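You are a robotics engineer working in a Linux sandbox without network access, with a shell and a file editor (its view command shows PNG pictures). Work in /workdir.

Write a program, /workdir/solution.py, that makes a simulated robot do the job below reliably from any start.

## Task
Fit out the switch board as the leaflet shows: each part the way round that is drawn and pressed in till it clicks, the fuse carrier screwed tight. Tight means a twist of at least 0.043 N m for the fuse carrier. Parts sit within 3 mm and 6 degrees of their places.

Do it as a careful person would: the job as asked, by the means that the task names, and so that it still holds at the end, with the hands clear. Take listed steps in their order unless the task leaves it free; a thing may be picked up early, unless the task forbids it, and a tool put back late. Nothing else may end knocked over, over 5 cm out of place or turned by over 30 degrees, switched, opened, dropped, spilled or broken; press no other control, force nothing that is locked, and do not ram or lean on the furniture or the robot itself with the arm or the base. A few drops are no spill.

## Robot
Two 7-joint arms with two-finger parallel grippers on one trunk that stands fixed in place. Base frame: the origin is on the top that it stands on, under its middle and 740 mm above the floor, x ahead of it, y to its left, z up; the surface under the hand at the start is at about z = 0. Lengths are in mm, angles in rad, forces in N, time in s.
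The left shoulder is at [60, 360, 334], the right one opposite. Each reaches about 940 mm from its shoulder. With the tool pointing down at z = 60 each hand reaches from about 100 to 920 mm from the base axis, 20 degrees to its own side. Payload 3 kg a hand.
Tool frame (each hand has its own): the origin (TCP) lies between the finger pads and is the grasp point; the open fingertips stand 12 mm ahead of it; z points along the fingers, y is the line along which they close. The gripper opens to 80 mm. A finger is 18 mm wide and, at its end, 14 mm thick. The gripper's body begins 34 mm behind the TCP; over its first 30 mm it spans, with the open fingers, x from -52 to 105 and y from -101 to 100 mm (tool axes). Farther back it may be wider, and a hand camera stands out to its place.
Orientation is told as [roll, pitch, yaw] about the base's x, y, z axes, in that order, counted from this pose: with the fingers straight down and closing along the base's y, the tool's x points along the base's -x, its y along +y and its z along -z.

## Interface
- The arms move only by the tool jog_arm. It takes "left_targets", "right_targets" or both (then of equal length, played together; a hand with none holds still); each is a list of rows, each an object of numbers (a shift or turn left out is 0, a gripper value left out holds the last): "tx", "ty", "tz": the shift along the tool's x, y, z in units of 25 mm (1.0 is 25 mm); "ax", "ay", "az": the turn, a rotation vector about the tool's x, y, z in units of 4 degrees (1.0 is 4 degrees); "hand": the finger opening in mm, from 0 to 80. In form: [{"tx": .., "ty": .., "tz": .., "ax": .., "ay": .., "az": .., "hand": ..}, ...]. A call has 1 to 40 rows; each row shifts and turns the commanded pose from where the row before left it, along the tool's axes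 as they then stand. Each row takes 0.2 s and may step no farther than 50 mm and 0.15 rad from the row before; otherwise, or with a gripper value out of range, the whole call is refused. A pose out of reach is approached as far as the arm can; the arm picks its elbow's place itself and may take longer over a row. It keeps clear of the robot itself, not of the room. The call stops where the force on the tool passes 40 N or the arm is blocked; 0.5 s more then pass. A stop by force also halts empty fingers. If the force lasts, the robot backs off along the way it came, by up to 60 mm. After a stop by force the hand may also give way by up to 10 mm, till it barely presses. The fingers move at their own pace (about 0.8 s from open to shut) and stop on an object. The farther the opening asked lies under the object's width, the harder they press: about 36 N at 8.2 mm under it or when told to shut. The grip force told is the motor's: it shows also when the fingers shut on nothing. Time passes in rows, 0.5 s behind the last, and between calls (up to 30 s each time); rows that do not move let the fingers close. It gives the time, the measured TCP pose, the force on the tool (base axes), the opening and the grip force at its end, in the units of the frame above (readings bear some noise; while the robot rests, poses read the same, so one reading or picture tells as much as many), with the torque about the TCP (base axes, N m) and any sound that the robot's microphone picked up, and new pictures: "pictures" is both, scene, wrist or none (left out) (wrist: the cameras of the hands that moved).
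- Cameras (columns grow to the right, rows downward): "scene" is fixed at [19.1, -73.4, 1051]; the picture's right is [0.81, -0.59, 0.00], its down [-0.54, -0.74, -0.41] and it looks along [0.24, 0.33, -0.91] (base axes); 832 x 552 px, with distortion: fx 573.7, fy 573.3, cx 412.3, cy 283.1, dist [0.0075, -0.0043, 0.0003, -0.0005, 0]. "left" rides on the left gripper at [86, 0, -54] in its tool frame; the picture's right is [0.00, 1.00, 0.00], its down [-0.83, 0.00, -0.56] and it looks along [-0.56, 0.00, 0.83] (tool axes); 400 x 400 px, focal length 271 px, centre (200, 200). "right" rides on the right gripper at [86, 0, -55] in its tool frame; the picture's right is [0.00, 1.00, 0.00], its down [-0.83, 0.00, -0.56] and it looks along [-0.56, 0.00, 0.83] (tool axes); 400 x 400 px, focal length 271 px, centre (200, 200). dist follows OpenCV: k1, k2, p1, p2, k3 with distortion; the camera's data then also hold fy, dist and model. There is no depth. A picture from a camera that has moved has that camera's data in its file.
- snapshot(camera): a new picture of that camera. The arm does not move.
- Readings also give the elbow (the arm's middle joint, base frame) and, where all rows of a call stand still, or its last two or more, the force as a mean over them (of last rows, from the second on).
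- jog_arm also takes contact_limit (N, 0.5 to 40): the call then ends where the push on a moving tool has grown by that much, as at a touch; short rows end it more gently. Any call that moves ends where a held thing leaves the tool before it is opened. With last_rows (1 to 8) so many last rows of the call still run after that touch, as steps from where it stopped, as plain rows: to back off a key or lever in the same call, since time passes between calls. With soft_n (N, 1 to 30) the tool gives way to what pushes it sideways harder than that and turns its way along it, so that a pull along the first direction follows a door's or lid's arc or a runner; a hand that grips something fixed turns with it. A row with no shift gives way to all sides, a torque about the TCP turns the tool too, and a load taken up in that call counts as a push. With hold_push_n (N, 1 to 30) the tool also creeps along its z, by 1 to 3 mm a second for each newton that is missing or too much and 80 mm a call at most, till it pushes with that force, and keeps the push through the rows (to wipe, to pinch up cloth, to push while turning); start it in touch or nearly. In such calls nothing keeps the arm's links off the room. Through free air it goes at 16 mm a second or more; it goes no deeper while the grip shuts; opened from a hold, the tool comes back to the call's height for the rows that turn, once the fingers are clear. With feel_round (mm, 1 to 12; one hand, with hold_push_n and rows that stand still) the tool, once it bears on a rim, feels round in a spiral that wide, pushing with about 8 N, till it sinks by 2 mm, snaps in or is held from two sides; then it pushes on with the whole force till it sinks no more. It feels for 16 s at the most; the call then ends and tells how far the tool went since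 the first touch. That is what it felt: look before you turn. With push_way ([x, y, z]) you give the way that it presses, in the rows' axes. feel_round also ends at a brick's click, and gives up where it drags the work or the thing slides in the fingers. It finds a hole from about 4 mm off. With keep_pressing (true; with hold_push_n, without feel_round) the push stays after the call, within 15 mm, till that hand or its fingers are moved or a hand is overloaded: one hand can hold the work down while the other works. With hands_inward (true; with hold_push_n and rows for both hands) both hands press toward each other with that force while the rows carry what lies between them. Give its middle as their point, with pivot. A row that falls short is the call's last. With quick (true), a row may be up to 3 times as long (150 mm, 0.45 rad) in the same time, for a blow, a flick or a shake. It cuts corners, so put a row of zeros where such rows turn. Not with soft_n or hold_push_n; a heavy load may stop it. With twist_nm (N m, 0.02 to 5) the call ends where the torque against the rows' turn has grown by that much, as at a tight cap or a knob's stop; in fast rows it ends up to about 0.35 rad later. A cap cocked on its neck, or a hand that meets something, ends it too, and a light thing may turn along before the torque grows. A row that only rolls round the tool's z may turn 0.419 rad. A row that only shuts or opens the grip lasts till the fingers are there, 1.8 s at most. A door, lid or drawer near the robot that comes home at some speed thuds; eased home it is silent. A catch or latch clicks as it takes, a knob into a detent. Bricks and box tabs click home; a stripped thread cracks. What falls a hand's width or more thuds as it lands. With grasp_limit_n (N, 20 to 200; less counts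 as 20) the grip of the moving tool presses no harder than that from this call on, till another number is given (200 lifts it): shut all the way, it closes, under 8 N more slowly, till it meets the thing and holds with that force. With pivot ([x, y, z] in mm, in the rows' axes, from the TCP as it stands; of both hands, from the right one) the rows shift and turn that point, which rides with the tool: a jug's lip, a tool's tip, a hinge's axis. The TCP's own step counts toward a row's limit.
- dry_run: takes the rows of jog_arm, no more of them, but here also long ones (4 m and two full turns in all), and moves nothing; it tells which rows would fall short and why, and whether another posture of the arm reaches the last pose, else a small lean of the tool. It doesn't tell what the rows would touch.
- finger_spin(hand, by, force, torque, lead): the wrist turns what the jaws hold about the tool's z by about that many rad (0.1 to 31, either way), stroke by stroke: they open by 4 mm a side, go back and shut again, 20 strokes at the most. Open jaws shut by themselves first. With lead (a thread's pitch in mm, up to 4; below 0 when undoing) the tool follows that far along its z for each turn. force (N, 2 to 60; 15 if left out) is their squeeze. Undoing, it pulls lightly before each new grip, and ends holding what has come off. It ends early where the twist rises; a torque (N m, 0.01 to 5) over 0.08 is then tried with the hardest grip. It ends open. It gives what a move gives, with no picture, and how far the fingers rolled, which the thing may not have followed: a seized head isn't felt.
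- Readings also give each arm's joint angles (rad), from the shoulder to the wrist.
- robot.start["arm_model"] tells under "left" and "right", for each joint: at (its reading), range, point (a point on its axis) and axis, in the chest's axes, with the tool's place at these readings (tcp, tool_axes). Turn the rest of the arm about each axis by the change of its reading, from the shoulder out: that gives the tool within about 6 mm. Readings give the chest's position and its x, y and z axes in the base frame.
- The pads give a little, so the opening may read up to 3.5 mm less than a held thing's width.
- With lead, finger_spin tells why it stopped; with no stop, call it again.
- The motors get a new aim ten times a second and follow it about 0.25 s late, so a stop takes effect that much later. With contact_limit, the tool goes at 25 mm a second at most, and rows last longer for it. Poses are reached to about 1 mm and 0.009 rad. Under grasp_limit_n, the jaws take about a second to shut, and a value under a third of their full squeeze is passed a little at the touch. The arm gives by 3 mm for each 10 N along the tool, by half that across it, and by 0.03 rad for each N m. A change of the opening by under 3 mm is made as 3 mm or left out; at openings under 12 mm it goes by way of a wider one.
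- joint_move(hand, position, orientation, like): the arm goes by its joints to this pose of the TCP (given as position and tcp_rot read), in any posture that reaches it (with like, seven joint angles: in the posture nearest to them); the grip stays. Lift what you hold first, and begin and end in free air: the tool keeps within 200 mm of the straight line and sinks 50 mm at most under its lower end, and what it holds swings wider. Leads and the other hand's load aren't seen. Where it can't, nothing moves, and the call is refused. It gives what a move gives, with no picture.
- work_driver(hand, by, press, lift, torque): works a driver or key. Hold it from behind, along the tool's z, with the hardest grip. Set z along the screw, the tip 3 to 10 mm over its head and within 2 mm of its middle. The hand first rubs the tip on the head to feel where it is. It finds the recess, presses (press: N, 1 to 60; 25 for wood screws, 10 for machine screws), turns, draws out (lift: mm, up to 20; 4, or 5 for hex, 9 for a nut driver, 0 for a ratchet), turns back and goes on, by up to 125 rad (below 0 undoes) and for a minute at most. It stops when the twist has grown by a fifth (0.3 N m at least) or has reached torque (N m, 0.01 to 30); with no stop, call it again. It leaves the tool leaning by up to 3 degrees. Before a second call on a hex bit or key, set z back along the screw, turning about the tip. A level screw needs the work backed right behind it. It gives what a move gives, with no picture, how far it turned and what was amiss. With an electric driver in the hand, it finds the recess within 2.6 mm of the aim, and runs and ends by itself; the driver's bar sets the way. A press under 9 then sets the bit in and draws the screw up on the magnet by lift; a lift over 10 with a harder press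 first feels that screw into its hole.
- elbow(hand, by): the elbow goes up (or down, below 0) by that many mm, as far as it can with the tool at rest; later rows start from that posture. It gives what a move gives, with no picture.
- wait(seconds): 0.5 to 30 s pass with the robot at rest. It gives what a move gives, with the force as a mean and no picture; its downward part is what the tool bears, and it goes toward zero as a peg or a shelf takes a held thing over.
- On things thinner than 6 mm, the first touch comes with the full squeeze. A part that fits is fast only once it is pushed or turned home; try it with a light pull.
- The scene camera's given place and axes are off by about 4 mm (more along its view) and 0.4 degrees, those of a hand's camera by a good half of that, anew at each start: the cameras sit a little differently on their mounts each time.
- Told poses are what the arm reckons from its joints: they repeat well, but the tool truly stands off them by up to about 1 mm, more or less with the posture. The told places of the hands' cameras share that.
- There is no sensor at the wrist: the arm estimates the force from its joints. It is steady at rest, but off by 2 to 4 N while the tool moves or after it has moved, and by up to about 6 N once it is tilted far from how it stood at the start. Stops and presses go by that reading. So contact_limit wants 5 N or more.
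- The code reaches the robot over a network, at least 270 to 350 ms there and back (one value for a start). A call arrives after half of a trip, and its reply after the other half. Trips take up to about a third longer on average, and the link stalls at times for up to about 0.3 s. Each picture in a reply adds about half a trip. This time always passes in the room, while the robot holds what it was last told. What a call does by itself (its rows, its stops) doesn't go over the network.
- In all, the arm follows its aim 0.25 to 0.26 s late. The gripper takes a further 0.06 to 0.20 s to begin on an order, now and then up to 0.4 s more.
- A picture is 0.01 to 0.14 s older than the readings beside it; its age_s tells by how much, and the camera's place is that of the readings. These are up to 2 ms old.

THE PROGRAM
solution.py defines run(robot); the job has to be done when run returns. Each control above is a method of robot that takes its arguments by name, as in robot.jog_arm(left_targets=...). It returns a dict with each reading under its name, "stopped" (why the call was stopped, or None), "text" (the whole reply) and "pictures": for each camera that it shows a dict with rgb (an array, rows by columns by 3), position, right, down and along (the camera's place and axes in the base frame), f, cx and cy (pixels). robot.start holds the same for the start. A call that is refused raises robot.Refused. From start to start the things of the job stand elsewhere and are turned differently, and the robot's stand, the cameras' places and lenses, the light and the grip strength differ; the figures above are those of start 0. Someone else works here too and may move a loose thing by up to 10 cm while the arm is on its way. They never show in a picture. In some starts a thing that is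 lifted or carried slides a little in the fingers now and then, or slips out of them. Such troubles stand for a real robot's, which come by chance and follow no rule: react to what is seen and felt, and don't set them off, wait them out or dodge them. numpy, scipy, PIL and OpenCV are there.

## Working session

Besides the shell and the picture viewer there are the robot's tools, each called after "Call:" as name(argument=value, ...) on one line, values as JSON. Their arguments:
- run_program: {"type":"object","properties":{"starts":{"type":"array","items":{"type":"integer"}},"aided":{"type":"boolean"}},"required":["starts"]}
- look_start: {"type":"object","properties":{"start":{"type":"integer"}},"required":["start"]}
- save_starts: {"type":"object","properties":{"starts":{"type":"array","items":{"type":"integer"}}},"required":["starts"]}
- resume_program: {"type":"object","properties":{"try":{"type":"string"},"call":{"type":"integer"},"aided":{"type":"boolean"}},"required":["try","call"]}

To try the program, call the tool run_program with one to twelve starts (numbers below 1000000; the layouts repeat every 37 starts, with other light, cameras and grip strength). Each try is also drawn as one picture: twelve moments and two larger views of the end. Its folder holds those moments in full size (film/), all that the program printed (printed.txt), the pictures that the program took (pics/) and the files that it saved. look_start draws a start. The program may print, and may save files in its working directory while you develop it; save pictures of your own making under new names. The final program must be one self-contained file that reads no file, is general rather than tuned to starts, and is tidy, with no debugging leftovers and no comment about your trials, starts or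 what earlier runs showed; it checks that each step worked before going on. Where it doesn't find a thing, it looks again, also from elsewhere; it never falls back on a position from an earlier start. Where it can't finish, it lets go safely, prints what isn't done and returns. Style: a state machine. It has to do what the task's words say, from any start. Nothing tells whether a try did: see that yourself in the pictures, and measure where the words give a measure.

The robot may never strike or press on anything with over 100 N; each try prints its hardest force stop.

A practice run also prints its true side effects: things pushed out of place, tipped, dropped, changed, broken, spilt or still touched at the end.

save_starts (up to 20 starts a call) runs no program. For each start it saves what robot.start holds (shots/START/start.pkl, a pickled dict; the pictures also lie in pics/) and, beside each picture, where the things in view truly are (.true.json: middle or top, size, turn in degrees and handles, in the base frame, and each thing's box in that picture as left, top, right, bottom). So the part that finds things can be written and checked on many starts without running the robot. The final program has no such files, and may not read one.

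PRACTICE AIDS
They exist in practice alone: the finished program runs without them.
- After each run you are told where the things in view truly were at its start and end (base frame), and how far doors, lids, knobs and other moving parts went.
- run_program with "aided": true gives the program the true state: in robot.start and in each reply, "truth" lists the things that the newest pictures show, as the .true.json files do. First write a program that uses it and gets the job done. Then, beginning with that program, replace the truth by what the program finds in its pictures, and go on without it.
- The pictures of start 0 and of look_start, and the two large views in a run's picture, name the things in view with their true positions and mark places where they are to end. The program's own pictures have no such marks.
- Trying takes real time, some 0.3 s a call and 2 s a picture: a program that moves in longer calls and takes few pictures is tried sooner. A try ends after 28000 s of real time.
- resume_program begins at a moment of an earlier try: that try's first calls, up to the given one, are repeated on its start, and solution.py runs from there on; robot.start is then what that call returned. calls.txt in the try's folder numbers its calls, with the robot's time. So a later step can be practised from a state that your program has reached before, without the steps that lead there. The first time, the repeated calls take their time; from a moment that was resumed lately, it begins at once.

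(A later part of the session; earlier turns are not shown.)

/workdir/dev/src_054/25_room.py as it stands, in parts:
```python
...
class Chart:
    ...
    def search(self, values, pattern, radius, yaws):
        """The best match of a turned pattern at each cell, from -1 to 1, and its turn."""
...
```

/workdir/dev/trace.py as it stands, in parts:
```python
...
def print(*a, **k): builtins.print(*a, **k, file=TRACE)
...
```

```bash
cd /workdir && sed -n 70,170p src/10_parts.py; cat src/20_vision.py
```

```text
        return nearest, self.colours[np.where(np.isfinite(nearest), solid, -1)], self.planes[face, :3]


PITCH, ROW, SLOT = 23.4, 37.0, 40.4
FLANGE, FLANGE_LENGTH = 10.0, 46.0
BODY, BODY_LENGTH = 22.0, 40.0
PLATE_SIZE, PLATE_THICK, RIM = (184.0, 160.0), 8.0, 8.0
BOX_HEIGHT, WALL = 50.0, 12.0
DECK = BOX_HEIGHT + PLATE_THICK
PRINT = 0.1


def module(units, colour, *details):
    width = units * PITCH - 3.4
    body = np.vstack([block(width, BODY_LENGTH, 3 - BODY, 0.4), block(width - 4, BODY_LENGTH - 4, -BODY, 3 - BODY)])
    return Shape([(body, "dark"), (block(units * PITCH - 0.9, FLANGE_LENGTH - 0.6, 0.4, FLANGE), colour), *details])


def switch(colour, mark):
    wedge = np.vstack([block(18, 20, FLANGE, FLANGE + 1, y=10), [(-9, 20, FLANGE + 4), (9, 20, FLANGE + 4)]])
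    return module(1, colour, (wedge, colour), (block(18, 20, FLANGE, FLANGE + 1, y=-10), colour),
                  (block(13, 7, FLANGE + 1, FLANGE + 1 + PRINT, y=-13), mark))


def dot(diameter, x, y):
    return disc(diameter, FLANGE, FLANGE + PRINT, x, y, sides=12), "dark"


def label(width, length, y, colour):
    return block(width, length, FLANGE, FLANGE + PRINT, y=y), colour


def walls(width, length, thick, z0, z1):
    return ([block(width, thick, z0, z1, y=s * (length - thick) / 2) for s in (-1, 1)]
            + [block(thick, length - 2 * thick, z0, z1, x=s * (width - thick) / 2) for s in (-1, 1)])


def back_box():
    lower, upper = walls(*PLATE_SIZE, WALL, 6, BOX_HEIGHT - 3), walls(*PLATE_SIZE, WALL - 2, 6, BOX_HEIGHT)
    solids = [block(*PLATE_SIZE, 0, 6)] + [np.vstack(pair) for pair in zip(lower, upper)]
    return Shape([(solid, "wood") for solid in solids], spacing=5.0)


def grid_plate():
    width, length = PLATE_SIZE
    slot, rib, z0 = SLOT, 3.0, -PLATE_THICK
    side = width / 2 - 3 * PITCH + rib / 2
    border = length / 2 - ROW - slot / 2
    bars = [block(width, 2 * ROW - slot, z0, 0)]
    for s in (-1, 1):
        bars.append(block(width, border, z0, 0, y=s * (length - border) / 2))
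        bars += [block(side, slot, z0, 0, x=e * (width - side) / 2, y=s * ROW) for e in (-1, 1)]
        bars += [block(rib, slot, z0, 0, x=s * k * PITCH, y=s * ROW) for k in (-2, -1, 0, 1)]
    arrow = [prism([(-9, -2), (9, -2), (0, 7)], 0, PRINT), block(6.4, 5, 0, PRINT, y=-4.5)]
    rim = walls(width - 2 * WALL - 1, length - 2 * WALL - 1, 4, z0 - RIM, z0)
    return Shape([(bar, "grey") for bar in rim + bars] + [(part, "red") for part in arrow], spacing=4.0)


SHAPES = {
    "back box": back_box(),
    "grid plate": grid_plate(),
    "white switch": switch("white", "red"),
    "red switch": switch("red", "white"),
    "pilot lamp": module(1, "white", (block(13, 28, FLANGE, FLANGE + 2), "green")),
    "fuse holder": module(1, "dark", dot(6, 0, 0), label(14, 5, -17, "yellow")),
    "charging port": module(1, "blue", label(13, 4, 8, "dark"), label(13, 4, -8, "dark")),
    "socket": module(2, "white", dot(7.5, 0, 11), dot(5.5, -9.5, -11), dot(5.5, 9.5, -11)),
    "fan regulator": module(2, "white", (np.vstack([disc(6, FLANGE, FLANGE + 8), [(0, 0, FLANGE + 11)]]), "steel"),
                            *[dot(1.6 + 0.66 * k, 18 * np.cos((215 - 50 * k) * DEG), 18 * np.sin((215 - 50 * k) * DEG))
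                              for k in range(6)]),
    "fuse carrier": Shape([(disc(5, -20, -15), "steel"), (disc(5, -5, 0), "steel"), (disc(15.8, 0, 15), "orange")]),
    "knob": Shape([(disc(27.2, 0, 15, sides=20), "dark")]),
    "fuse stand": Shape([(block(40, 40, 0, 24), "tan"), (disc(6, 24, 24 + PRINT), "dark")]),
}


OPEN, FINGERTIP = 80.0, 12.0


def finger_solids(opening):
    """The pads, tips and flaring shanks of both fingers, in the tool frame."""
    tip = block(19, 15, -11, FINGERTIP, y=opening / 2 + 7)
    shank = np.vstack([block(19, 6, -11, -10, y=opening / 2 + 12), block(23, 26, -34, -25, y=opening / 2 + 14)])
    return [points * (1, side, 1) for points in (tip, shank) for side in (-1, 1)]


def finger_pads():
    """The dark pads of the open fingers, without the edges of their grooved faces."""
    pads = Shape([(block(17.4, 9.5, -5.3, 9.7, y=side * (OPEN + 9.5) / 2), "dark") for side in (-1, 1)]
                 + [(block(17, 1, -6, -5.3, y=side * (OPEN / 2 + 8.6)), "white") for side in (-1, 1)], spacing=0.7)
    _, y, z = pads.edges[:, 0].T
    pads.edges = pads.edges[(abs(y) > OPEN / 2 + 3) & (z > -5.4) & ((z > -5.2) | (abs(y) < OPEN / 2 + 8.3))]
    return pads


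PADS = finger_pads()


# ----------------------------------------------------------------------------
# Pictures
# ----------------------------------------------------------------------------

# The tints that each paint passes through: lit, shaded, then in gloss or bounced light.
# A tint is three logarithms relative to the bench: brightness, red to green, blue to green.
PAINTS = {
    "table": ((0.2, 0.01, -0.01), (-0.55, 0.03, -0.03), (-0.3, -0.07, 0.07), (0.1, -0.06, 0.06)),
    "wood": ((-0.08, 0.06, 0.0), (-1.05, 0.23, -0.3), (-1.6, 0.1, 0.0), (-2.3, 0.0, 0.14)),
    "tan": ((0.4, -0.01, -0.17), (-0.65, 0.09, -0.3)),
    "dark": ((-0.3, -0.23, 0.23), (-1.4, -0.11, 0.09), (-1.9, 0.0, 0.0), (-1.15, 0.02, -0.03)),
    "grey": ((0.5, -0.25, 0.25), (-0.6, -0.2, 0.18)),
    "steel": ((0.6, -0.2, 0.18), (-0.1, -0.19, 0.15)),
    "white": ((0.95, -0.22, 0.2), (-0.1, -0.16, 0.13), (0.3, -0.22, 0.2)),
    "red": ((0.1, 0.8, 0.17), (-0.75, 0.95, -0.05)),
    "blue": ((0.15, -0.6, 0.75), (-0.85, -0.45, 0.68)),
    "green": ((-0.2, -0.85, -0.35), (-0.95, -0.72, -0.55), (-0.85, -0.65, -0.22), (0.1, -0.45, 0.05)),
    "orange": ((0.3, 0.39, -0.55), (-0.6, 0.47, -0.8), (-1.05, 0.5, -0.86), (-0.1, 0.38, -0.45)),
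    "yellow": ((0.4, -0.07, -0.65), (-0.7, 0.0, -0.58)),
}


def tints(rgb):
    logs = np.log(rgb + 6.0)
    return np.stack([np.log(rgb.mean(-1) + 6.0), logs[..., 0] - logs[..., 1], logs[..., 2] - logs[..., 1]], -1)


def likeness(tint, paint):
    """How well tints match a paint in any light, from 0 to 1."""
    stops = np.float32(PAINTS[paint])
    vivid = norm(stops[:2, 1:].mean(0) - (-0.2, 0.18))
    spread = np.float32([0.17, *[0.05 + 0.16 * max(vivid - 0.3, 0)] * 2])
    squares = np.inf
    for start, end in zip(stops, stops[1:]):
        offset, span = (tint - start) / spread, (end - start) / spread
        offset -= np.clip(offset @ span / (span @ span), 0, 1)[..., None] * span
        squares = np.minimum(squares, (offset ** 2).sum(-1))
    return (1 + squares / 6) ** -2.5


def sample(image, pixels):
    """An image's values at an array of (column, row) places; 0 outside."""
    return cv2.remap(image, np.float32(pixels), None, cv2.INTER_LINEAR)


def fill_hull(image, pixels, value):
    cv2.fillConvexPoly(image, cv2.convexHull(np.int32(np.clip(pixels, -2000, 2000) * 16)), value, shift=4)


class View:
    """One picture of a hand's camera."""

    def __init__(self, hand, picture):
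        self.hand, self.tool, self.opening = hand, hand.pose, hand.opening
        self.told = frame(picture["right"], picture["down"], picture["along"], picture["position"])
        self.focal, self.centre = picture["f"], np.array([picture["cx"], picture["cy"]]) - 0.5
        self.image = cv2.GaussianBlur(np.float32(picture["rgb"]), (0, 0), 0.7)
        self.clear = np.ones(self.image.shape[:2], np.float32)
        self.depth = self.explained = self.open = None

    @property
    def camera(self):
        return self.told @ self.hand.mount

    @property
    def eye(self):
        return self.camera[:3, 3]

    def project(self, points):
        local = apply(inv(self.camera), points)
        return local[..., :2] / np.maximum(local[..., 2:], 1.0) * self.focal + self.centre

    def behind(self, *solids):
        """This picture without what convex solids hide."""
        mask, view = np.ones_like(self.clear), copy.copy(self)
        for points in solids:
            fill_hull(mask, self.project(points), 0)
        view.clear = self.clear * cv2.erode(mask, np.ones((5, 5)))
        return view

    def behind_fingers(self):
        return self.behind(*[apply(self.tool, points) for points in finger_solids(self.opening)])

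    def against(self, things, furniture):
        """This picture with the depth of what each pixel should show, how well it does, and where no furniture is."""
        view, size = copy.copy(self), self.clear.shape
        pixels = np.indices(size).reshape(2, -1)[::-1].T
        rays = unit(np.c_[(pixels - self.centre) / self.focal, np.ones(len(pixels))]) @ self.camera[:3, :3].T
        depth, paints = self.eye[2] / np.maximum(-rays[:, 2], 0.01), np.full(len(rays), "table", "U8")
        for thing in things:
            met = np.flatnonzero(thing.obstacle().hides(self.eye + rays * depth[:, None], self.eye))
            for some in np.array_split(met, len(met) // 3000 + 1):
                reach, paint, _ = thing.shape.cast(apply(inv(thing.pose), self.eye), rays[some] @ thing.pose[:3, :3])
                nearer = reach < depth[some]
                depth[some[nearer]], paints[some[nearer]] = reach[nearer], paint[nearer]
        tint, paints = self.tints(), paints.reshape(size)
        covered = np.any([box.hides(self.eye + rays * depth[:, None], self.eye) for box in furniture], 0)
        view.depth = np.float32(depth.reshape(size))
        view.open = self.clear * ~covered.reshape(size)
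        view.explained = np.max([likeness(tint, paint) * cv2.dilate(np.uint8(paints == paint), np.ones((3, 3)))
                                 for paint in PAINTS], 0)
        return view

    def tints(self):
        return tints(self.image) - np.float32(self.hand.bench)

    def shows(self, points):
        return sample(self.clear, self.project(points)[None])[0] > 0.99

    def tints_at(self, points):
        """Tints relative to the bench at a grid of points, and which of them are in sight."""
        pixels = self.project(points)
        return tints(sample(self.image, pixels)) - np.float32(self.hand.bench), sample(self.clear, pixels) > 0.99

    def shows_bench(self, place):
        tint, _ = self.tints_at(place + np.array([[X, -X, Y, -Y]]) * 3)
        return likeness(tint, "table").min() > 0.4

    def shade(self, paints, upward):
        """The colours that faces of these paints should have, by how far they face upward."""
        lit, shaded = np.array([PAINTS[paint][:2] for paint in paints]).reshape(-1, 2, 3).transpose(1, 0, 2)
        tint = shaded + (lit - shaded) * np.clip(upward, 0, 1)[:, None] + self.hand.bench
        ratios = np.exp(tint[:, [1, 1, 2]] * (1, 0, 1))
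        return ratios / ratios.mean(1, keepdims=True) * np.exp(tint[:, :1])


def bench_tint(views):
    """The tint of the bench before the robot, as one camera sees it."""
    points = np.stack(np.broadcast_arrays(np.arange(140, 430, 4.0)[:, None], np.arange(-330, 360, 4.0), 0.0), -1)
    pixels = [view.project(points) for view in views]
    tint = np.vstack([tints(sample(view.image, at))[sample(view.clear, at) > 0.99] for view, at in zip(views, pixels)])
    warmth = tint[:, 1] - tint[:, 2]
    return np.median(tint[abs(warmth - np.percentile(warmth, 60)) < 0.13], 0)


def calibrate(hand, views):
    """Learns how a hand's camera sees the bench, and from the finger pads how it sits on its mount."""
    hand.bench, hand.mount = bench_tint(views), np.eye(4)
    view = copy.copy(views[0])
    view.image, view.clear = np.median([each.image for each in views], 0), np.ones_like(view.clear)
    starts = [view.tool @ shift(x, y) for x in (-5, 0, 5) for y in (-3, 3)]
    pose, _ = best_fit(PADS, starts, [view], (8, 8, 8, 1e-4, 1e-4, 1e-4), view.tool, (14, 9, 5, 3, 2, 2), "white")
    pose, support = fit(PADS, pose, [view], (3, 3, 3, 0.003, 0.003, 0.003), view.tool, (2, 2), "white")
    if support > 0.45:
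        hand.mount = inv(view.told) @ view.tool @ inv(pose) @ view.told


def find_edges(shape, pose, view, reach, backdrop):
    """For each edge point in sight: where it is, how far off it shows (px), how clearly, and px per mm of shift."""
    eye = apply(inv(pose), view.eye)
    point, tangent, n1, n2 = shape.edges.transpose(1, 0, 2)
    rays = point - eye
    across = unit(np.cross(rays, tangent))
    sharp = ((n1 * n2).sum(1) < 0.8) | ((rays * n1).sum(1) * (rays * n2).sum(1) < 0)
    chosen = sharp & view.shows(apply(pose, point)) & (abs((unit(rays) * tangent).sum(1)) < 0.95)
    chosen[chosen] = shape.cast(eye, rays[chosen])[0] > 1 - 0.15 / norm(rays[chosen])
    point, across, rays = point[chosen], across[chosen], rays[chosen]
    if not len(point):
        return np.zeros((0, 3)), np.zeros(0), np.zeros(0), np.zeros((0, 3))
    colours, outline = [], False
    for side in (-0.3, 0.3):
        depth, paints, normals = shape.cast(eye, rays + side * across)
        missed = np.isinf(depth)
        colours.append(view.shade(np.where(missed, backdrop or "table", paints),
                                  np.where(missed, 0.75, normals @ pose[2, :3])))
        outline = outline | missed
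    step = colours[1] - colours[0]
    hue = colours[1] / colours[1].mean(1, keepdims=True) - colours[0] / colours[0].mean(1, keepdims=True)
    step = np.where((outline & (norm(hue) > 0.55))[:, None], 50 * hue, step)
    unsure = (outline & (backdrop is None)) | (norm(step) < 15)
    useful = outline | ~unsure
    places = apply(pose, point)
    pixels = view.project(places)
    rates = np.stack([view.project(places + 0.01 * axis) - pixels for axis in (X, Y, Z)], 1) / 0.01
    along = unit(np.einsum("ni,nij->nj", tangent[chosen] @ pose[:3, :3].T, rates))
    normal = along[:, ::-1] * (-1, 1)
    normal *= np.sign(np.einsum("ni,nij,nj->n", across @ pose[:3, :3].T, rates, normal))[:, None]
    offsets = np.arange(-reach - 1, reach + 1.01, 0.5)
    line = pixels[:, None] + normal[:, None] * offsets[:, None]
    profile = sum(sample(view.image, line + k * along[:, None]) for k in (-1, 0, 1)) / 3
    slope = profile[:, 2:] - profile[:, :-2]
    slope = np.where(unsure[:, None], norm(slope), (slope * unit(step)[:, None]).sum(-1))
    before, middle, after, offsets = slope[:, :-2], slope[:, 1:-1], slope[:, 2:], offsets[2:-2]
    peaks = np.where((middle >= before) & (middle > after), np.maximum(middle, 0), 0)
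    best = np.arange(len(peaks)), (peaks * np.exp(-(offsets / reach) ** 2)).argmax(1)
    fine = 0.25 * (before - after)[best] / np.minimum((before - 2 * middle + after)[best], -1e-6)
    useful &= sample(view.clear, line).min(1) > 0.99
    found = (places, offsets[best[1]] + np.clip(fine, -0.25, 0.25), np.minimum(peaks[best] / 12, 1) ** 2,
             np.einsum("nij,nj->ni", rates, normal))
    return tuple(values[useful] for values in found)


def fit(shape, guess, views, slack, axes=np.eye(4), reaches=(6, 4, 3, 2, 2, 1.5, 1.5), backdrop="table"):
    """The pose near a guess whose edges match the pictures, and the share of edges that do.

    slack tells how far the guess may be off along and about the given axes.
    """
    pivot = axes.copy()
    pivot[:3, 3] = apply(guess, shape.middle)
    stiffness, change, pose, support = 1 / np.square(slack), np.zeros(6), guess, 0.0
    for reach in reaches:
        found = [find_edges(shape, pose, view, reach, backdrop) for view in views]
        places, offsets, clearness, rates = (np.concatenate(column) for column in zip(*found))
        if len(places) < 8:
            return guess, 0.0
        rates = rates @ pivot[:3, :3]
        jacobian = np.c_[rates, np.cross(apply(inv(pivot), places) - change[:3], rates)]
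        step = np.zeros(6)
        for scale in (reach / 2, reach / 3, reach / 4):
            weighted = jacobian.T * clearness / (1 + ((offsets - jacobian @ step) / scale) ** 2)
            step = np.linalg.solve(weighted @ jacobian + np.diag(stiffness), weighted @ offsets - stiffness * change)
        change += step
        pose = moved(pivot, change) @ inv(pivot) @ guess
        support = np.mean((abs(offsets - jacobian @ step) < 0.8) & (clearness > 0.1))
    return pose, support


def best_fit(shape, guesses, *arguments, **options):
    return max((fit(shape, guess, *arguments, **options) for guess in guesses), key=lambda result: result[1])


def rate_guesses(guesses, views, cell, surround, offsets=np.zeros((1, 3)), radius=40.0):
    """How well painted (shape, pose) guesses, shifted by each offset, match the pictures.

    Gives the matching area in mm^2 (less what contradicts), and the area of each guess.
    surround tells how much it counts that the backdrop shows round a guess.
    """
    middle = np.mean([apply(pose, shape.middle) for shape, pose in guesses], 0)
    paints = ["table", *sorted({paint for shape, _ in guesses for _, paint in shape.solids})]
    half = int(radius / cell)
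    wide = half + int(norm(offsets).max() / cell) + 1
    scores, areas = np.zeros((len(guesses), len(offsets))), np.zeros(len(guesses))
    for view in views:
        ahead = unit(middle - view.eye)
        right = unit(np.cross(view.camera[:3, 1], ahead))
        sight, distance = frame(right, np.cross(ahead, right), ahead, view.eye), norm(middle - view.eye)
        steps = np.arange(-wide, wide + 1) * cell
        patch = apply(sight, np.stack(np.broadcast_arrays(steps, steps[:, None], distance), -1))
        tint, seen = view.tints_at(patch)
        likes = np.array([likeness(tint, paint) for paint in paints])
        if view.explained is not None:
            likes[0] = sample(view.explained, view.project(patch))
            seen &= sample(view.depth, view.project(patch)) > distance - 10
        likes /= np.maximum(likes.max(0), 0.25)
        gains = likes - likes[0] - (1 - np.maximum(likes, likes[0])) / 2
        gains[0] = surround * (likes[0] - 1)
        windows = np.lib.stride_tricks.sliding_window_view(np.float32(gains * seen), (2 * half + 1,) * 2, (1, 2))
        column, row = np.round(offsets @ sight[:3, :2] / cell).astype(int).T + wide - half
        labels = np.zeros((len(guesses), 2 * half + 1, 2 * half + 1), np.uint8)
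        for label, (shape, pose) in zip(labels, guesses):
            placing = inv(sight) @ pose
            height = inv(placing)[2, 3]
            for points, paint in sorted(shape.solids, key=lambda solid: -abs(solid[0][:, 2].mean() - height)):
                local = apply(placing, points)
                fill_hull(label, local[:, :2] / local[:, 2:] * distance / cell + half, paints.index(paint) + 1)
            label[(cv2.dilate(label, np.ones((2 * round(3 / cell) + 1,) * 2)) > 0) & (label == 0)] = 1
        for k, window in enumerate(windows):
            scores += np.float32(labels == k + 1).reshape(len(labels), -1) @ window[row, column].reshape(len(row), -1).T
        areas += (labels > 1).sum((1, 2))
    return scores * cell ** 2 / len(views), areas * cell ** 2 / len(views)
```

```bash
cd /workdir && cat src/*.py > /tmp/final.py && python3 - <<'EOF'
import ast,re,collections
s=open('/tmp/final.py').read(); t=ast.parse(s)
names=collections.Counter(re.findall(r'[A-Za-z_]\w*',s))
defs=[n.name for n in ast.walk(t) if isinstance(n,(ast.FunctionDef,ast.ClassDef))]
consts=[x.id for n in t.body if isinstance(n,ast.Assign) for tg in n.targets for x in ast.walk(tg) if isinstance(x,ast.Name)]
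print('unused',[d for d in defs+consts if names[d]<2 and not d.startswith('__')])
print([l for l in s.splitlines() if re.search(r'\b(truth|open\(|pickle|start \d|run \d|trial|debug|TODO|print\()',l)])
print([l.strip() for l in s.splitlines() if '#' in l and '---' not in l])
EOF
```

```text
unused ['run', 'rise', 'survey', 'look_around', 'choose', 'fetch', 'hand_over', 'insert', 'screw', 'verify', 'recover', 'finish']
['                print(f"{state.name}: {error}")', '            print(f"Not done: the {step.kind} is not fitted.")']
['# Geometry', "# Shapes of the parts. A part's z points out of the board, its y the way of the", "# plate's arrow. The origin lies in the face on which the part comes to rest.", '# Pictures', '# The tints that each paint passes through: lit, shaded, then in gloss or bounced light.', '# A tint is three logarithms relative to the bench: brightness, red to green, blue to green.', '# What lies on the bench', '# Kinematics and clearances', '# Moving a hand', '# Planning', '# Moving', '# Holding', '# Looking', "# The leaflet's steps, and the grips that serve them", 'EDGE_GRIPS = [(0.33, 18, -35), (0.4, 18, -35), (-0.33, 11, 55), (0.47, 18, -35), (-0.33, 7, 58)]  # offset, depth, tilt', '# The job', '# Finding things', '# Deciding', '# Handling', '# Fitting', '# Trouble']
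```

```bash
cd /workdir && cat src/*.py > solution.py && cp solution.py dev/final_055.py && python3 -c "import solution; print('ok')" && ls runs | sed 's/.*start//' | sort -n | uniq | tail -3; cat dev/chk.py
```

```text
ok
178
180
181
import sys,re,numpy as np
SE={'white switch':[(-2.5,1),(-1.5,1),(-.5,1),(.5,1)],'fan regulator':[(2,1)],'socket module':[(-2,-1)],'red switch':[(-.5,-1)],'pilot lamp':[(.5,-1)],'fuse holder':[(1.5,-1)],'charging port':[(2.5,-1)],'fuse carrier':[(1.5,-1)],'regulator knob':[(2,1)]}
ZZ={'white switch':54.5,'red switch':54.5,'fan regulator':58,'socket module':52.3,'pilot lamp':53.8,'fuse holder':52.5,'charging port':52.5,'fuse carrier':66.4,'regulator knob':77}
for line in sys.stdin:
    T=[(n.strip(),np.array(eval(p)),float(t)) for n,p,t in re.findall(r'([a-z ]+) middle (\[.*?\]), turned (-?[\d.]+)',line)]
    if not T: continue
    _,c,y=next(t for t in T if t[0]=='grid plate'); a=np.radians(y); R=np.array([[np.cos(a),np.sin(a)],[-np.sin(a),np.cos(a)]])
    e=[(min(np.linalg.norm(R@(p-c)[:2]-(u*23.5,v*37)) for u,v in SE[n]),abs(p[2]-ZZ[n]),0 if n in('fuse carrier','regulator knob') else abs((t-y+90)%(180 if n in('pilot lamp','charging port') else 360)-90)) for n,p,t in T if n in SE]
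    print(len(e),'parts; worst xy, z, turn',np.max(e,0).round(1),'plate z',c[2])
```

Call:
run_program(starts=[200,201,202,203,204,205,206,207,208,209,210,211])

```text
start 200: the program ran to its end; ended at 1263 s after 596 calls; force stops 0; side effects: none; picture: runs/055_start200/film.png
truly, at the start (base frame, mm): wooden back box middle [240.0, 342.0, 25.0], turned -92.0 degrees; grid plate middle [392.0, 567.0, 8.0], turned -83.0 degrees; white switch middle [412.0, 400.0, 11.0], turned 51.0 degrees; white switch middle [137.0, 80.0, 11.0], turned -58.0 degrees; white switch middle [517.0, 52.0, 11.0], turned -177.0 degrees; white switch middle [285.0, 97.0, 11.0], turned 152.0 degrees; fan regulator middle [487.0, 187.0, 22.0], turned 33.0 degrees; socket module middle [484.0, 287.0, 16.0], turned 162.0 degrees; red switch middle [415.0, 84.0, 11.0], turned -18.0 degrees; pilot lamp middle [253.0, 196.0, 11.0], turned 33.0 degrees; fuse holder middle [414.0, 216.0, 16.0], turned -128.0 degrees; charging port middle [182.0, 201.0, 11.0], turned 13.0 degrees; fuse carrier middle [169.0, 577.0, 8.0], turned -89.0 degrees; regulator knob middle [513.0, 418.0, 8.0], turned -122.0 degrees; key chart middle [587.0, -310.0, 133.0], turned -90.0 degrees; fuse stand middle [263.0, 585.0, 12.0], turned -90.0 degrees
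truly, at the end (base frame, mm): wooden back box middle [392.0, 9.0, 25.0], turned -45.0 degrees; grid plate middle [392.0, 9.0, 50.0], turned 135.0 degrees; white switch middle [392.0, -42.0, 54.0], turned 136.0 degrees; white switch middle [375.0, -25.0, 54.0], turned 136.0 degrees; white switch middle [358.0, -9.0, 55.0], turned 136.0 degrees; white switch middle [408.0, -58.0, 55.0], turned 135.0 degrees; fan regulator middle [333.0, 16.0, 58.0], turned 135.0 degrees; socket module middle [452.0, 3.0, 52.0], turned 135.0 degrees; red switch middle [427.0, 27.0, 55.0], turned 136.0 degrees; pilot lamp middle [410.0, 44.0, 54.0], turned 135.0 degrees; fuse holder middle [393.0, 60.0, 53.0], turned 135.0 degrees; charging port middle [377.0, 77.0, 52.0], turned 135.0 degrees; fuse carrier middle [393.0, 60.0, 66.0], turned -132.0 degrees; regulator knob middle [333.0, 16.0, 77.0], turned -101.0 degrees; fuse stand middle [263.0, 585.0, 12.0], turned -90.0 degrees; key chart middle [587.0, -310.0, 133.0], turned -90.0 degrees

start 201: the program ran to its end; ended at 1498 s after 722 calls; force stops 0; side effects: none; picture: runs/055_start201/film.png
truly, at the start (base frame, mm): wooden back box middle [378.0, 323.0, 25.0], turned -92.0 degrees; grid plate middle [450.0, 547.0, 8.0], turned -88.0 degrees; white switch middle [201.0, 235.0, 11.0], turned -111.0 degrees; white switch middle [345.0, 24.0, 11.0], turned 6.0 degrees; white switch middle [229.0, 317.0, 11.0], turned 7.0 degrees; white switch middle [61.0, 100.0, 11.0], turned -84.0 degrees; fan regulator middle [434.0, 143.0, 22.0], turned -93.0 degrees; socket module middle [333.0, 109.0, 16.0], turned -140.0 degrees; red switch middle [260.0, 74.0, 11.0], turned 21.0 degrees; pilot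 lamp middle [149.0, 87.0, 11.0], turned -85.0 degrees; fuse holder middle [505.0, 256.0, 11.0], turned 101.0 degrees; charging port middle [166.0, 155.0, 11.0], turned -26.0 degrees; regulator knob middle [234.0, 470.0, 8.0], turned -168.0 degrees; leaflet middle [648.0, 362.0, 133.0], turned -90.0 degrees; fuse stand middle [263.0, 585.0, 12.0], turned -90.0 degrees; key cap middle [356.0, -95.0, 7.0], turned -113.0 degrees
truly, at the end (base frame, mm): wooden back box middle [381.0, 326.0, 25.0], turned -91.0 degrees; grid plate middle [381.0, 326.0, 50.0], turned -91.0 degrees; white switch middle [418.0, 337.0, 55.0], turned -91.0 degrees; white switch middle [419.0, 360.0, 54.0], turned -91.0 degrees; white switch middle [419.0, 384.0, 55.0], turned -91.0 degrees; white switch middle [418.0, 313.0, 54.0], turned -91.0 degrees; fan regulator middle [416.0, 278.0, 58.0], turned -91.0 degrees; socket module middle [345.0, 374.0, 52.0], turned -91.0 degrees; red switch middle [344.0, 338.0, 55.0], turned -91.0 degrees; pilot lamp middle [343.0, 315.0, 54.0], turned -92.0 degrees; fuse holder middle [343.0, 291.0, 53.0], turned -91.0 degrees; charging port middle [342.0, 268.0, 53.0], turned -92.0 degrees; fuse carrier middle [343.0, 291.0, 67.0], turned -108.0 degrees; regulator knob middle [416.0, 278.0, 76.0], turned 80.0 degrees; fuse stand middle [263.0, 585.0, 12.0], turned -90.0 degrees; key chart middle [587.0, -310.0, 133.0], turned -90.0 degrees
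FETCH: the white switch is not where it was

start 202: the program ran to its end; ended at 1403 s after 676 calls; force stops 0; side effects: none; picture: runs/055_start202/film.png
truly, at the start (base frame, mm): wooden back box middle [358.0, 230.0, 25.0], turned -90.0 degrees; grid plate middle [422.0, 544.0, 8.0], turned 178.0 degrees; white switch middle [423.0, 17.0, 11.0], turned 87.0 degrees; white switch middle [115.0, 50.0, 11.0], turned -46.0 degrees; white switch middle [203.0, 110.0, 11.0], turned -167.0 degrees; white switch middle [170.0, -47.0, 11.0], turned -89.0 degrees; fan regulator middle [425.0, -162.0, 22.0], turned -20.0 degrees; socket module middle [493.0, 303.0, 16.0], turned -50.0 degrees; red switch middle [483.0, 130.0, 11.0], turned 81.0 degrees; pilot lamp middle [282.0, -150.0, 11.0], turned -90.0 degrees; fuse holder middle [313.0, -27.0, 11.0], turned 40.0 degrees; charging port middle [195.0, 189.0, 11.0], turned 115.0 degrees; fuse carrier middle [210.0, 288.0, 8.0], turned -66.0 degrees; regulator knob middle [231.0, 362.0, 8.0], turned -144.0 degrees; leaflet middle [648.0, 232.0, 133.0], turned -91.0 degrees; fuse stand middle [263.0, 485.0, 12.0], turned -90.0 degrees
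truly, at the end (base frame, mm): wooden back box middle [357.0, 229.0, 25.0], turned -90.0 degrees; grid plate middle [357.0, 229.0, 50.0], turned 90.0 degrees; white switch middle [320.0, 170.0, 55.0], turned 91.0 degrees; white switch middle [320.0, 241.0, 54.0], turned 90.0 degrees; white switch middle [320.0, 217.0, 55.0], turned 90.0 degrees; white switch middle [320.0, 194.0, 55.0], turned 90.0 degrees; fan regulator middle [320.0, 276.0, 58.0], turned 90.0 degrees; socket module middle [394.0, 182.0, 52.0], turned 90.0 degrees; red switch middle [394.0, 217.0, 54.0], turned 90.0 degrees; pilot lamp middle [394.0, 240.0, 55.0], turned 90.0 degrees; fuse holder middle [394.0, 264.0, 53.0], turned 90.0 degrees; charging port middle [394.0, 287.0, 53.0], turned 90.0 degrees; fuse carrier middle [394.0, 264.0, 67.0], turned -104.0 degrees; regulator knob middle [320.0, 276.0, 77.0], turned 140.0 degrees; drive middle [382.0, 695.0, 58.0], turned -180.0 degrees; wireless adaptor middle [276.0, 695.0, 28.0], turned -90.0 degrees
FETCH: the grid plate is not where it was

start 203: the program ran to its end; ended at 1476 s after 714 calls; force stops 0; side effects: none; picture: runs/055_start203/film.png
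truly, at the start (base frame, mm): wooden back box middle [354.0, 451.0, 25.0], turned -90.0 degrees; grid plate middle [391.0, 677.0, 8.0], turned -85.0 degrees; white switch middle [479.0, 383.0, 11.0], turned -179.0 degrees; white switch middle [310.0, 213.0, 11.0], turned 54.0 degrees; white switch middle [396.0, 177.0, 11.0], turned -19.0 degrees; white switch middle [466.0, 309.0, 11.0], turned 104.0 degrees; fan regulator middle [515.0, 79.0, 22.0], turned 158.0 degrees; socket module middle [487.0, 178.0, 16.0], turned 96.0 degrees; red switch middle [219.0, 246.0, 11.0], turned 52.0 degrees; pilot lamp middle [250.0, 82.0, 11.0], turned -164.0 degrees; fuse holder middle [315.0, 299.0, 11.0], turned -107.0 degrees; charging port middle [317.0, 130.0, 11.0], turned 136.0 degrees; fuse carrier middle [186.0, 612.0, 8.0], turned -176.0 degrees; regulator knob middle [201.0, 673.0, 8.0], turned -145.0 degrees; leaflet middle [637.0, 438.0, 133.0], turned -93.0 degrees; key chart middle [587.0, -210.0, 133.0], turned -90.0 degrees
truly, at the end (base frame, mm): wooden back box middle [368.0, 129.0, 25.0], turned -89.0 degrees; grid plate middle [368.0, 129.0, 50.0], turned 91.0 degrees; white switch middle [331.0, 93.0, 55.0], turned 91.0 degrees; white switch middle [331.0, 140.0, 55.0], turned 91.0 degrees; white switch middle [332.0, 70.0, 55.0], turned 91.0 degrees; white switch middle [331.0, 117.0, 55.0], turned 91.0 degrees; fan regulator middle [330.0, 175.0, 58.0], turned 91.0 degrees; socket module middle [405.0, 82.0, 52.0], turned 91.0 degrees; red switch middle [405.0, 117.0, 55.0], turned 91.0 degrees; pilot lamp middle [405.0, 141.0, 53.0], turned -90.0 degrees; fuse holder middle [405.0, 164.0, 53.0], turned 91.0 degrees; charging port middle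 [404.0, 188.0, 53.0], turned -89.0 degrees; fuse carrier middle [405.0, 164.0, 67.0], turned -107.0 degrees; regulator knob middle [330.0, 175.0, 77.0], turned 90.0 degrees; fuse stand middle [263.0, 685.0, 12.0], turned -90.0 degrees
FETCH: the red switch slipped out of the fingers

start 204: the program ran to its end; ended at 1525 s after 721 calls; force stops 0; side effects: none; picture: runs/055_start204/film.png
truly, at the start (base frame, mm): wooden back box middle [358.0, 430.0, 25.0], turned -90.0 degrees; grid plate middle [422.0, 646.0, 8.0], turned -87.0 degrees; white switch middle [487.0, 482.0, 11.0], turned 30.0 degrees; white switch middle [213.0, 530.0, 11.0], turned 91.0 degrees; white switch middle [433.0, 141.0, 11.0], turned 162.0 degrees; white switch middle [529.0, 106.0, 11.0], turned 167.0 degrees; fan regulator middle [360.0, 254.0, 22.0], turned 97.0 degrees; socket module middle [288.0, 265.0, 16.0], turned -166.0 degrees; pilot lamp middle [368.0, 113.0, 11.0], turned 158.0 degrees; fuse holder middle [179.0, 418.0, 11.0], turned -161.0 degrees; charging port middle [196.0, 69.0, 11.0], turned -21.0 degrees; fuse carrier middle [99.0, 690.0, 8.0], turned -20.0 degrees; regulator knob middle [306.0, 754.0, 8.0], turned -1.0 degrees; key chart middle [587.0, -210.0, 133.0], turned -90.0 degrees; key cap middle [356.0, 5.0, 7.0], turned -113.0 degrees; key cap middle [360.0, -50.0, 7.0], turned 166.0 degrees
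truly, at the end (base frame, mm): wooden back box middle [421.0, 688.0, 25.0], turned 135.0 degrees; grid plate middle [421.0, 688.0, 50.0], turned 135.0 degrees; white switch middle [403.0, 654.0, 55.0], turned 136.0 degrees; white switch middle [386.0, 670.0, 54.0], turned 135.0 degrees; white switch middle [436.0, 621.0, 54.0], turned 136.0 degrees; white switch middle [420.0, 637.0, 54.0], turned 135.0 degrees; fan regulator middle [361.0, 695.0, 58.0], turned 135.0 degrees; socket module middle [480.0, 681.0, 52.0], turned 135.0 degrees; red switch middle [455.0, 706.0, 55.0], turned 136.0 degrees; pilot lamp middle [439.0, 723.0, 54.0], turned 135.0 degrees; fuse holder middle [422.0, 739.0, 52.0], turned 135.0 degrees; charging port middle [405.0, 756.0, 52.0], turned 135.0 degrees; fuse carrier middle [422.0, 739.0, 66.0], turned -39.0 degrees; regulator knob middle [361.0, 695.0, 77.0], turned -124.0 degrees; fuse stand middle [263.0, 685.0, 12.0], turned -90.0 degrees

start 205: the program ran to its end; ended at 1516 s after 748 calls; force stops 0; side effects: none; picture: runs/055_start205/film.png
truly, at the start (base frame, mm): wooden back box middle [358.0, 130.0, 25.0], turned -90.0 degrees; grid plate middle [421.0, 353.0, 8.0], turned -96.0 degrees; white switch middle [230.0, 291.0, 11.0], turned 32.0 degrees; white switch middle [190.0, -18.0, 11.0], turned -12.0 degrees; white switch middle [484.0, 120.0, 11.0], turned -55.0 degrees; white switch middle [370.0, -222.0, 11.0], turned 95.0 degrees; fan regulator middle [603.0, -175.0, 22.0], turned -49.0 degrees; socket module middle [370.0, -68.0, 16.0], turned -141.0 degrees; red switch middle [218.0, 67.0, 11.0], turned 133.0 degrees; pilot lamp middle [269.0, -62.0, 11.0], turned -128.0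 degrees; fuse holder middle [70.0, 64.0, 11.0], turned 82.0 degrees; charging port middle [268.0, -198.0, 11.0], turned -116.0 degrees; fuse carrier middle [493.0, 190.0, 8.0], turned -176.0 degrees; regulator knob middle [184.0, 388.0, 8.0], turned 130.0 degrees; leaflet middle [633.0, 100.0, 133.0], turned -90.0 degrees; key chart middle [587.0, -510.0, 133.0], turned -90.0 degrees
truly, at the end (base frame, mm): wooden back box middle [357.0, 131.0, 25.0], turned -90.0 degrees; grid plate middle [357.0, 131.0, 50.0], turned -90.0 degrees; white switch middle [395.0, 142.0, 55.0], turned -89.0 degrees; white switch middle [394.0, 166.0, 55.0], turned -90.0 degrees; white switch middle [395.0, 119.0, 55.0], turned -90.0 degrees; white switch middle [394.0, 189.0, 55.0], turned -90.0 degrees; fan regulator middle [395.0, 84.0, 58.0], turned -90.0 degrees; socket module middle [320.0, 177.0, 52.0], turned -90.0 degrees; red switch middle [321.0, 142.0, 55.0], turned -90.0 degrees; pilot lamp middle [320.0, 119.0, 54.0], turned -90.0 degrees; fuse holder middle [321.0, 95.0, 53.0], turned -90.0 degrees; charging port middle [321.0, 72.0, 52.0], turned -90.0 degrees; fuse carrier middle [320.0, 95.0, 67.0], turned -126.0 degrees; regulator knob middle [395.0, 84.0, 77.0], turned 52.0 degrees; network card middle [329.0, 694.0, 36.0], turned 180.0 degrees; drive middle [382.0, 595.0, 58.0], turned -180.0 degrees
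CHOOSE: no white switch is in sight
FETCH: the fan regulator slipped out of the fingers
SET_DOWN: the red switch slipped out of the fingers
FETCH: the right arm has no free way
FETCH: the right arm has no free way
FETCH: the right arm has no free way

start 206: the program ran to its end; ended at 1320 s after 669 calls; force stops 0; side effects: none; picture: runs/055_start206/film.png
truly, at the start (base frame, mm): wooden back box middle [382.0, 201.0, 25.0], turned 84.0 degrees; grid plate middle [402.0, 427.0, 8.0], turned 9.0 degrees; white switch middle [263.0, -20.0, 11.0], turned -88.0 degrees; white switch middle [365.0, 12.0, 11.0], turned 0.0 degrees; white switch middle [458.0, -17.0, 11.0], turned 28.0 degrees; white switch middle [477.0, -254.0, 11.0], turned 48.0 degrees; fan regulator middle [244.0, 61.0, 22.0], turned 40.0 degrees; socket module middle [277.0, -127.0, 16.0], turned -74.0 degrees; red switch middle [196.0, -45.0, 11.0], turned -43.0 degrees; pilot lamp middle [205.0, -121.0, 11.0], turned 44.0 degrees; fuse holder middle [110.0, -130.0, 11.0], turned 75.0 degrees; charging port middle [245.0, 255.0, 11.0], turned -17.0 degrees; fuse carrier middle [106.0, 179.0, 8.0], turned -47.0 degrees; regulator knob middle [159.0, 152.0, 8.0], turned 68.0 degrees; drive middle [382.0, 595.0, 58.0], turned -180.0 degrees; leaflet middle [646.0, 129.0, 133.0], turned -92.0 degrees
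truly, at the end (base frame, mm): wooden back box middle [382.0, 201.0, 25.0], turned 84.0 degrees; grid plate middle [382.0, 201.0, 50.0], turned -96.0 degrees; white switch middle [417.0, 185.0, 54.0], turned -96.0 degrees; white switch middle [422.0, 232.0, 55.0], turned -96.0 degrees; white switch middle [425.0, 255.0, 55.0], turned -96.0 degrees; white switch middle [420.0, 209.0, 55.0], turned -96.0 degrees; fan regulator middle [413.0, 150.0, 58.0], turned -96.0 degrees; socket module middle [350.0, 251.0, 52.0], turned -96.0 degrees; red switch middle [346.0, 216.0, 54.0], turned -96.0 degrees; pilot lamp middle [344.0, 193.0, 54.0], turned -96.0 degrees; fuse holder middle [341.0, 170.0, 53.0], turned -96.0 degrees; charging port middle [339.0, 146.0, 52.0], turned -97.0 degrees; fuse carrier middle [341.0, 170.0, 67.0], turned -85.0 degrees; regulator knob middle [413.0, 150.0, 77.0], turned 38.0 degrees; network card middle [329.0, 694.0, 36.0], turned 180.0 degrees; drive middle [382.0, 595.0, 58.0], turned -180.0 degrees
HAND_OVER: the white switch slipped out of the fingers

start 207: the program ran to its end; ended at 1302 s after 642 calls; force stops 0; side effects: none; picture: runs/055_start207/film.png
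truly, at the start (base frame, mm): wooden back box middle [278.0, 101.0, 25.0], turned -87.0 degrees; grid plate middle [366.0, 428.0, 8.0], turned -91.0 degrees; white switch middle [410.0, -234.0, 11.0], turned 144.0 degrees; white switch middle [199.0, -218.0, 11.0], turned 85.0 degrees; white switch middle [110.0, 215.0, 11.0], turned 157.0 degrees; white switch middle [519.0, -104.0, 11.0], turned 5.0 degrees; fan regulator middle [183.0, -135.0, 22.0], turned 170.0 degrees; socket module middle [432.0, 22.0, 16.0], turned 9.0 degrees; red switch middle [269.0, -203.0, 11.0], turned -126.0 degrees; pilot lamp middle [127.0, 61.0, 11.0], turned -1.0 degrees; fuse holder middle [438.0, -49.0, 11.0], turned -179.0 degrees; charging port middle [290.0, -95.0, 11.0], turned -147.0 degrees; fuse carrier middle [222.0, 308.0, 8.0], turned -47.0 degrees; regulator knob middle [431.0, 211.0, 8.0], turned 46.0 degrees; leaflet middle [595.0, 157.0, 133.0], turned -89.0 degrees; drive middle [332.0, 595.0, 58.0], turned -180.0 degrees
truly, at the end (base frame, mm): wooden back box middle [279.0, 102.0, 25.0], turned -86.0 degrees; grid plate middle [279.0, 102.0, 50.0], turned -86.0 degrees; white switch middle [313.0, 163.0, 55.0], turned -86.0 degrees; white switch middle [316.0, 116.0, 54.0], turned -86.0 degrees; white switch middle [317.0, 93.0, 55.0], turned -86.0 degrees; white switch middle [314.0, 140.0, 55.0], turned -86.0 degrees; fan regulator middle [319.0, 58.0, 58.0], turned -86.0 degrees; socket module middle [239.0, 146.0, 52.0], turned -87.0 degrees; red switch middle [242.0, 111.0, 55.0], turned -86.0 degrees; pilot lamp middle [243.0, 88.0, 53.0], turned -87.0 degrees; fuse holder middle [245.0, 64.0, 53.0], turned -86.0 degrees; charging port middle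 [246.0, 41.0, 52.0], turned -87.0 degrees; fuse carrier middle [245.0, 64.0, 67.0], turned 128.0 degrees; regulator knob middle [319.0, 58.0, 77.0], turned 48.0 degrees; drive middle [332.0, 595.0, 58.0], turned -180.0 degrees; drive middle [332.0, 695.0, 58.0], turned -180.0 degrees
FETCH: the right hand touched something on its way to the white switch

start 208: the program ran to its end; ended at 1160 s after 576 calls; force stops 0; side effects: none; picture: runs/055_start208/film.png
truly, at the start (base frame, mm): wooden back box middle [366.0, 88.0, 25.0], turned -95.0 degrees; grid plate middle [405.0, 312.0, 8.0], turned -81.0 degrees; white switch middle [331.0, -51.0, 11.0], turned 30.0 degrees; white switch middle [463.0, -169.0, 11.0], turned 87.0 degrees; white switch middle [372.0, -169.0, 11.0], turned -135.0 degrees; white switch middle [356.0, -259.0, 11.0], turned 24.0 degrees; fan regulator middle [498.0, 37.0, 22.0], turned -170.0 degrees; socket module middle [423.0, -72.0, 16.0], turned 106.0 degrees; red switch middle [110.0, 32.0, 11.0], turned 180.0 degrees; pilot lamp middle [182.0, -200.0, 11.0], turned 61.0 degrees; fuse holder middle [226.0, 132.0, 11.0], turned 67.0 degrees; charging port middle [107.0, -119.0, 11.0], turned 139.0 degrees; fuse carrier middle [174.0, 199.0, 8.0], turned 71.0 degrees; regulator knob middle [250.0, -122.0, 8.0], turned -137.0 degrees; leaflet middle [644.0, 63.0, 133.0], turned -92.0 degrees; key chart middle [587.0, -560.0, 133.0], turned -90.0 degrees
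truly, at the end (base frame, mm): wooden back box middle [366.0, 90.0, 25.0], turned -94.0 degrees; grid plate middle [366.0, 90.0, 50.0], turned -94.0 degrees; white switch middle [403.0, 76.0, 55.0], turned -94.0 degrees; white switch middle [406.0, 122.0, 55.0], turned -94.0 degrees; white switch middle [408.0, 146.0, 55.0], turned -94.0 degrees; white switch middle [404.0, 99.0, 55.0], turned -94.0 degrees; fan regulator middle [400.0, 40.0, 58.0], turned -94.0 degrees; socket module middle [333.0, 139.0, 52.0], turned -94.0 degrees; red switch middle [331.0, 104.0, 55.0], turned -94.0 degrees; pilot lamp middle [329.0, 81.0, 54.0], turned -94.0 degrees; fuse holder middle [327.0, 57.0, 53.0], turned -94.0 degrees; charging port middle [326.0, 34.0, 53.0], turned 86.0 degrees; fuse carrier middle [327.0, 57.0, 66.0], turned 152.0 degrees; regulator knob middle [400.0, 40.0, 77.0], turned -83.0 degrees; network card middle [329.0, 644.0, 36.0], turned 180.0 degrees; drive middle [382.0, 645.0, 58.0], turned -180.0 degrees
FETCH: the white switch is not where it was

start 209: the program ran to its end; ended at 1152 s after 616 calls; force stops 0; side effects: none; picture: runs/055_start209/film.png
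truly, at the start (base frame, mm): wooden back box middle [358.0, 124.0, 25.0], turned -90.0 degrees; grid plate middle [417.0, 361.0, 8.0], turned -83.0 degrees; white switch middle [210.0, 209.0, 11.0], turned 88.0 degrees; white switch middle [373.0, -90.0, 11.0], turned -142.0 degrees; white switch middle [266.0, -214.0, 11.0], turned 78.0 degrees; white switch middle [482.0, -58.0, 11.0], turned 163.0 degrees; fan regulator middle [287.0, -35.0, 22.0], turned -101.0 degrees; socket module middle [505.0, -141.0, 16.0], turned -13.0 degrees; red switch middle [392.0, -230.0, 11.0], turned 107.0 degrees; pilot lamp middle [155.0, 32.0, 11.0], turned -36.0 degrees; fuse holder middle [199.0, -128.0, 11.0], turned -146.0 degrees; charging port middle [176.0, 112.0, 11.0], turned -150.0 degrees; fuse carrier middle [492.0, 160.0, 8.0], turned 178.0 degrees; regulator knob middle [282.0, 320.0, 8.0], turned 132.0 degrees; leaflet middle [642.0, 130.0, 133.0], turned -90.0 degrees; fuse stand middle [263.0, 385.0, 12.0], turned -90.0 degrees
truly, at the end (base frame, mm): wooden back box middle [358.0, 125.0, 25.0], turned -90.0 degrees; grid plate middle [358.0, 125.0, 50.0], turned -90.0 degrees; white switch middle [395.0, 113.0, 54.0], turned -90.0 degrees; white switch middle [395.0, 184.0, 55.0], turned -90.0 degrees; white switch middle [395.0, 137.0, 55.0], turned -90.0 degrees; white switch middle [395.0, 160.0, 55.0], turned -90.0 degrees; fan regulator middle [395.0, 78.0, 58.0], turned -91.0 degrees; socket module middle [321.0, 172.0, 52.0], turned -90.0 degrees; red switch middle [321.0, 137.0, 55.0], turned -90.0 degrees; pilot lamp middle [321.0, 114.0, 54.0], turned -91.0 degrees; fuse holder middle [321.0, 90.0, 52.0], turned -90.0 degrees; fuse carrier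 middle [321.0, 90.0, 66.0], turned -105.0 degrees; regulator knob middle [395.0, 78.0, 77.0], turned 88.0 degrees; drive middle [382.0, 595.0, 58.0], turned -180.0 degrees; key chart middle [587.0, -510.0, 133.0], turned -90.0 degrees; key cap middle [357.0, -405.0, 7.0], turned -107.0 degrees

start 210: the program ran to its end; ended at 1326 s after 654 calls; force stops 0; side effects: none; picture: runs/055_start210/film.png
truly, at the start (base frame, mm): wooden back box middle [378.0, 133.0, 25.0], turned -83.0 degrees; grid plate middle [440.0, 380.0, 8.0], turned -87.0 degrees; white switch middle [389.0, -179.0, 11.0], turned 99.0 degrees; white switch middle [265.0, -70.0, 11.0], turned -169.0 degrees; white switch middle [145.0, -167.0, 11.0], turned -86.0 degrees; white switch middle [190.0, 155.0, 11.0], turned -159.0 degrees; fan regulator middle [491.0, -86.0, 22.0], turned 172.0 degrees; socket module middle [518.0, -236.0, 16.0], turned 131.0 degrees; red switch middle [513.0, 79.0, 11.0], turned -176.0 degrees; pilot lamp middle [141.0, 31.0, 11.0], turned -140.0 degrees; fuse holder middle [308.0, -139.0, 11.0], turned -92.0 degrees; charging port middle [326.0, -21.0, 11.0], turned 167.0 degrees; fuse carrier middle [179.0, 286.0, 8.0], turned 137.0 degrees; regulator knob middle [169.0, 379.0, 8.0], turned 28.0 degrees; leaflet middle [645.0, 125.0, 133.0], turned -90.0 degrees; drive middle [382.0, 595.0, 58.0], turned -180.0 degrees
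truly, at the end (base frame, mm): wooden back box middle [377.0, 136.0, 25.0], turned -84.0 degrees; grid plate middle [377.0, 136.0, 50.0], turned -84.0 degrees; white switch middle [408.0, 198.0, 55.0], turned -84.0 degrees; white switch middle [410.0, 175.0, 55.0], turned -84.0 degrees; white switch middle [415.0, 128.0, 55.0], turned -84.0 degrees; white switch middle [412.0, 151.0, 55.0], turned -84.0 degrees; fan regulator middle [418.0, 93.0, 58.0], turned -84.0 degrees; socket module middle [335.0, 179.0, 52.0], turned -84.0 degrees; red switch middle [339.0, 144.0, 55.0], turned -84.0 degrees; pilot lamp middle [341.0, 120.0, 54.0], turned 96.0 degrees; fuse holder middle [343.0, 97.0, 53.0], turned -84.0 degrees; charging port middle [346.0, 74.0, 53.0], turned -84.0 degrees; fuse carrier middle [344.0, 97.0, 67.0], turned 14.0 degrees; regulator knob middle [418.0, 93.0, 77.0], turned 121.0 degrees; network card middle [328.0, 694.0, 36.0], turned -180.0 degrees; drive middle [382.0, 595.0, 58.0], turned -180.0 degrees
FETCH: the fuse carrier is not where it was

start 211: the program ran to its end; ended at 1235 s after 628 calls; force stops 0; side effects: none; picture: runs/055_start211/film.png
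truly, at the start (base frame, mm): wooden back box middle [424.0, 88.0, 25.0], turned -8.0 degrees; grid plate middle [388.0, 318.0, 8.0], turned -95.0 degrees; white switch middle [215.0, -113.0, 11.0], turned 139.0 degrees; white switch middle [328.0, -43.0, 11.0], turned 78.0 degrees; white switch middle [251.0, 146.0, 11.0], turned -39.0 degrees; white switch middle [245.0, 13.0, 11.0], turned 174.0 degrees; fan regulator middle [338.0, -115.0, 22.0], turned -26.0 degrees; socket module middle [359.0, -218.0, 16.0], turned -179.0 degrees; red switch middle [491.0, -195.0, 11.0], turned -134.0 degrees; pilot lamp middle [156.0, -241.0, 11.0], turned -2.0 degrees; fuse holder middle [181.0, -39.0, 11.0], turned -106.0 degrees; charging port middle [117.0, -125.0, 11.0], turned -114.0 degrees; fuse carrier middle [199.0, 75.0, 8.0], turned -150.0 degrees; regulator knob middle [250.0, 245.0, 8.0], turned -153.0 degrees; leaflet middle [648.0, 71.0, 133.0], turned -90.0 degrees; key cap middle [356.0, -345.0, 7.0], turned -113.0 degrees
truly, at the end (base frame, mm): wooden back box middle [425.0, 88.0, 25.0], turned -8.0 degrees; grid plate middle [425.0, 88.0, 50.0], turned 172.0 degrees; white switch middle [479.0, 43.0, 54.0], turned 173.0 degrees; white switch middle [409.0, 52.0, 54.0], turned 173.0 degrees; white switch middle [432.0, 49.0, 54.0], turned 172.0 degrees; white switch middle [455.0, 46.0, 54.0], turned 172.0 degrees; fan regulator middle [374.0, 57.0, 58.0], turned 172.0 degrees; socket module middle [477.0, 118.0, 52.0], turned 172.0 degrees; red switch middle [442.0, 122.0, 55.0], turned 172.0 degrees; pilot lamp middle [419.0, 126.0, 54.0], turned 172.0 degrees; fuse holder middle [395.0, 129.0, 53.0], turned 172.0 degrees; charging port middle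 [372.0, 132.0, 53.0], turned 172.0 degrees; fuse carrier middle [395.0, 129.0, 67.0], turned 59.0 degrees; regulator knob middle [374.0, 57.0, 77.0], turned -153.0 degrees; network card middle [329.0, 644.0, 36.0], turned 180.0 degrees; drive middle [382.0, 645.0, 58.0], turned -180.0 degrees
CHOOSE: no socket is in sight
FETCH: the pilot lamp slipped out of the fingers
FETCH: the left arm refused a move: it found no way there; nothing moved
FETCH: the fuse holder slipped out of the fingers
```

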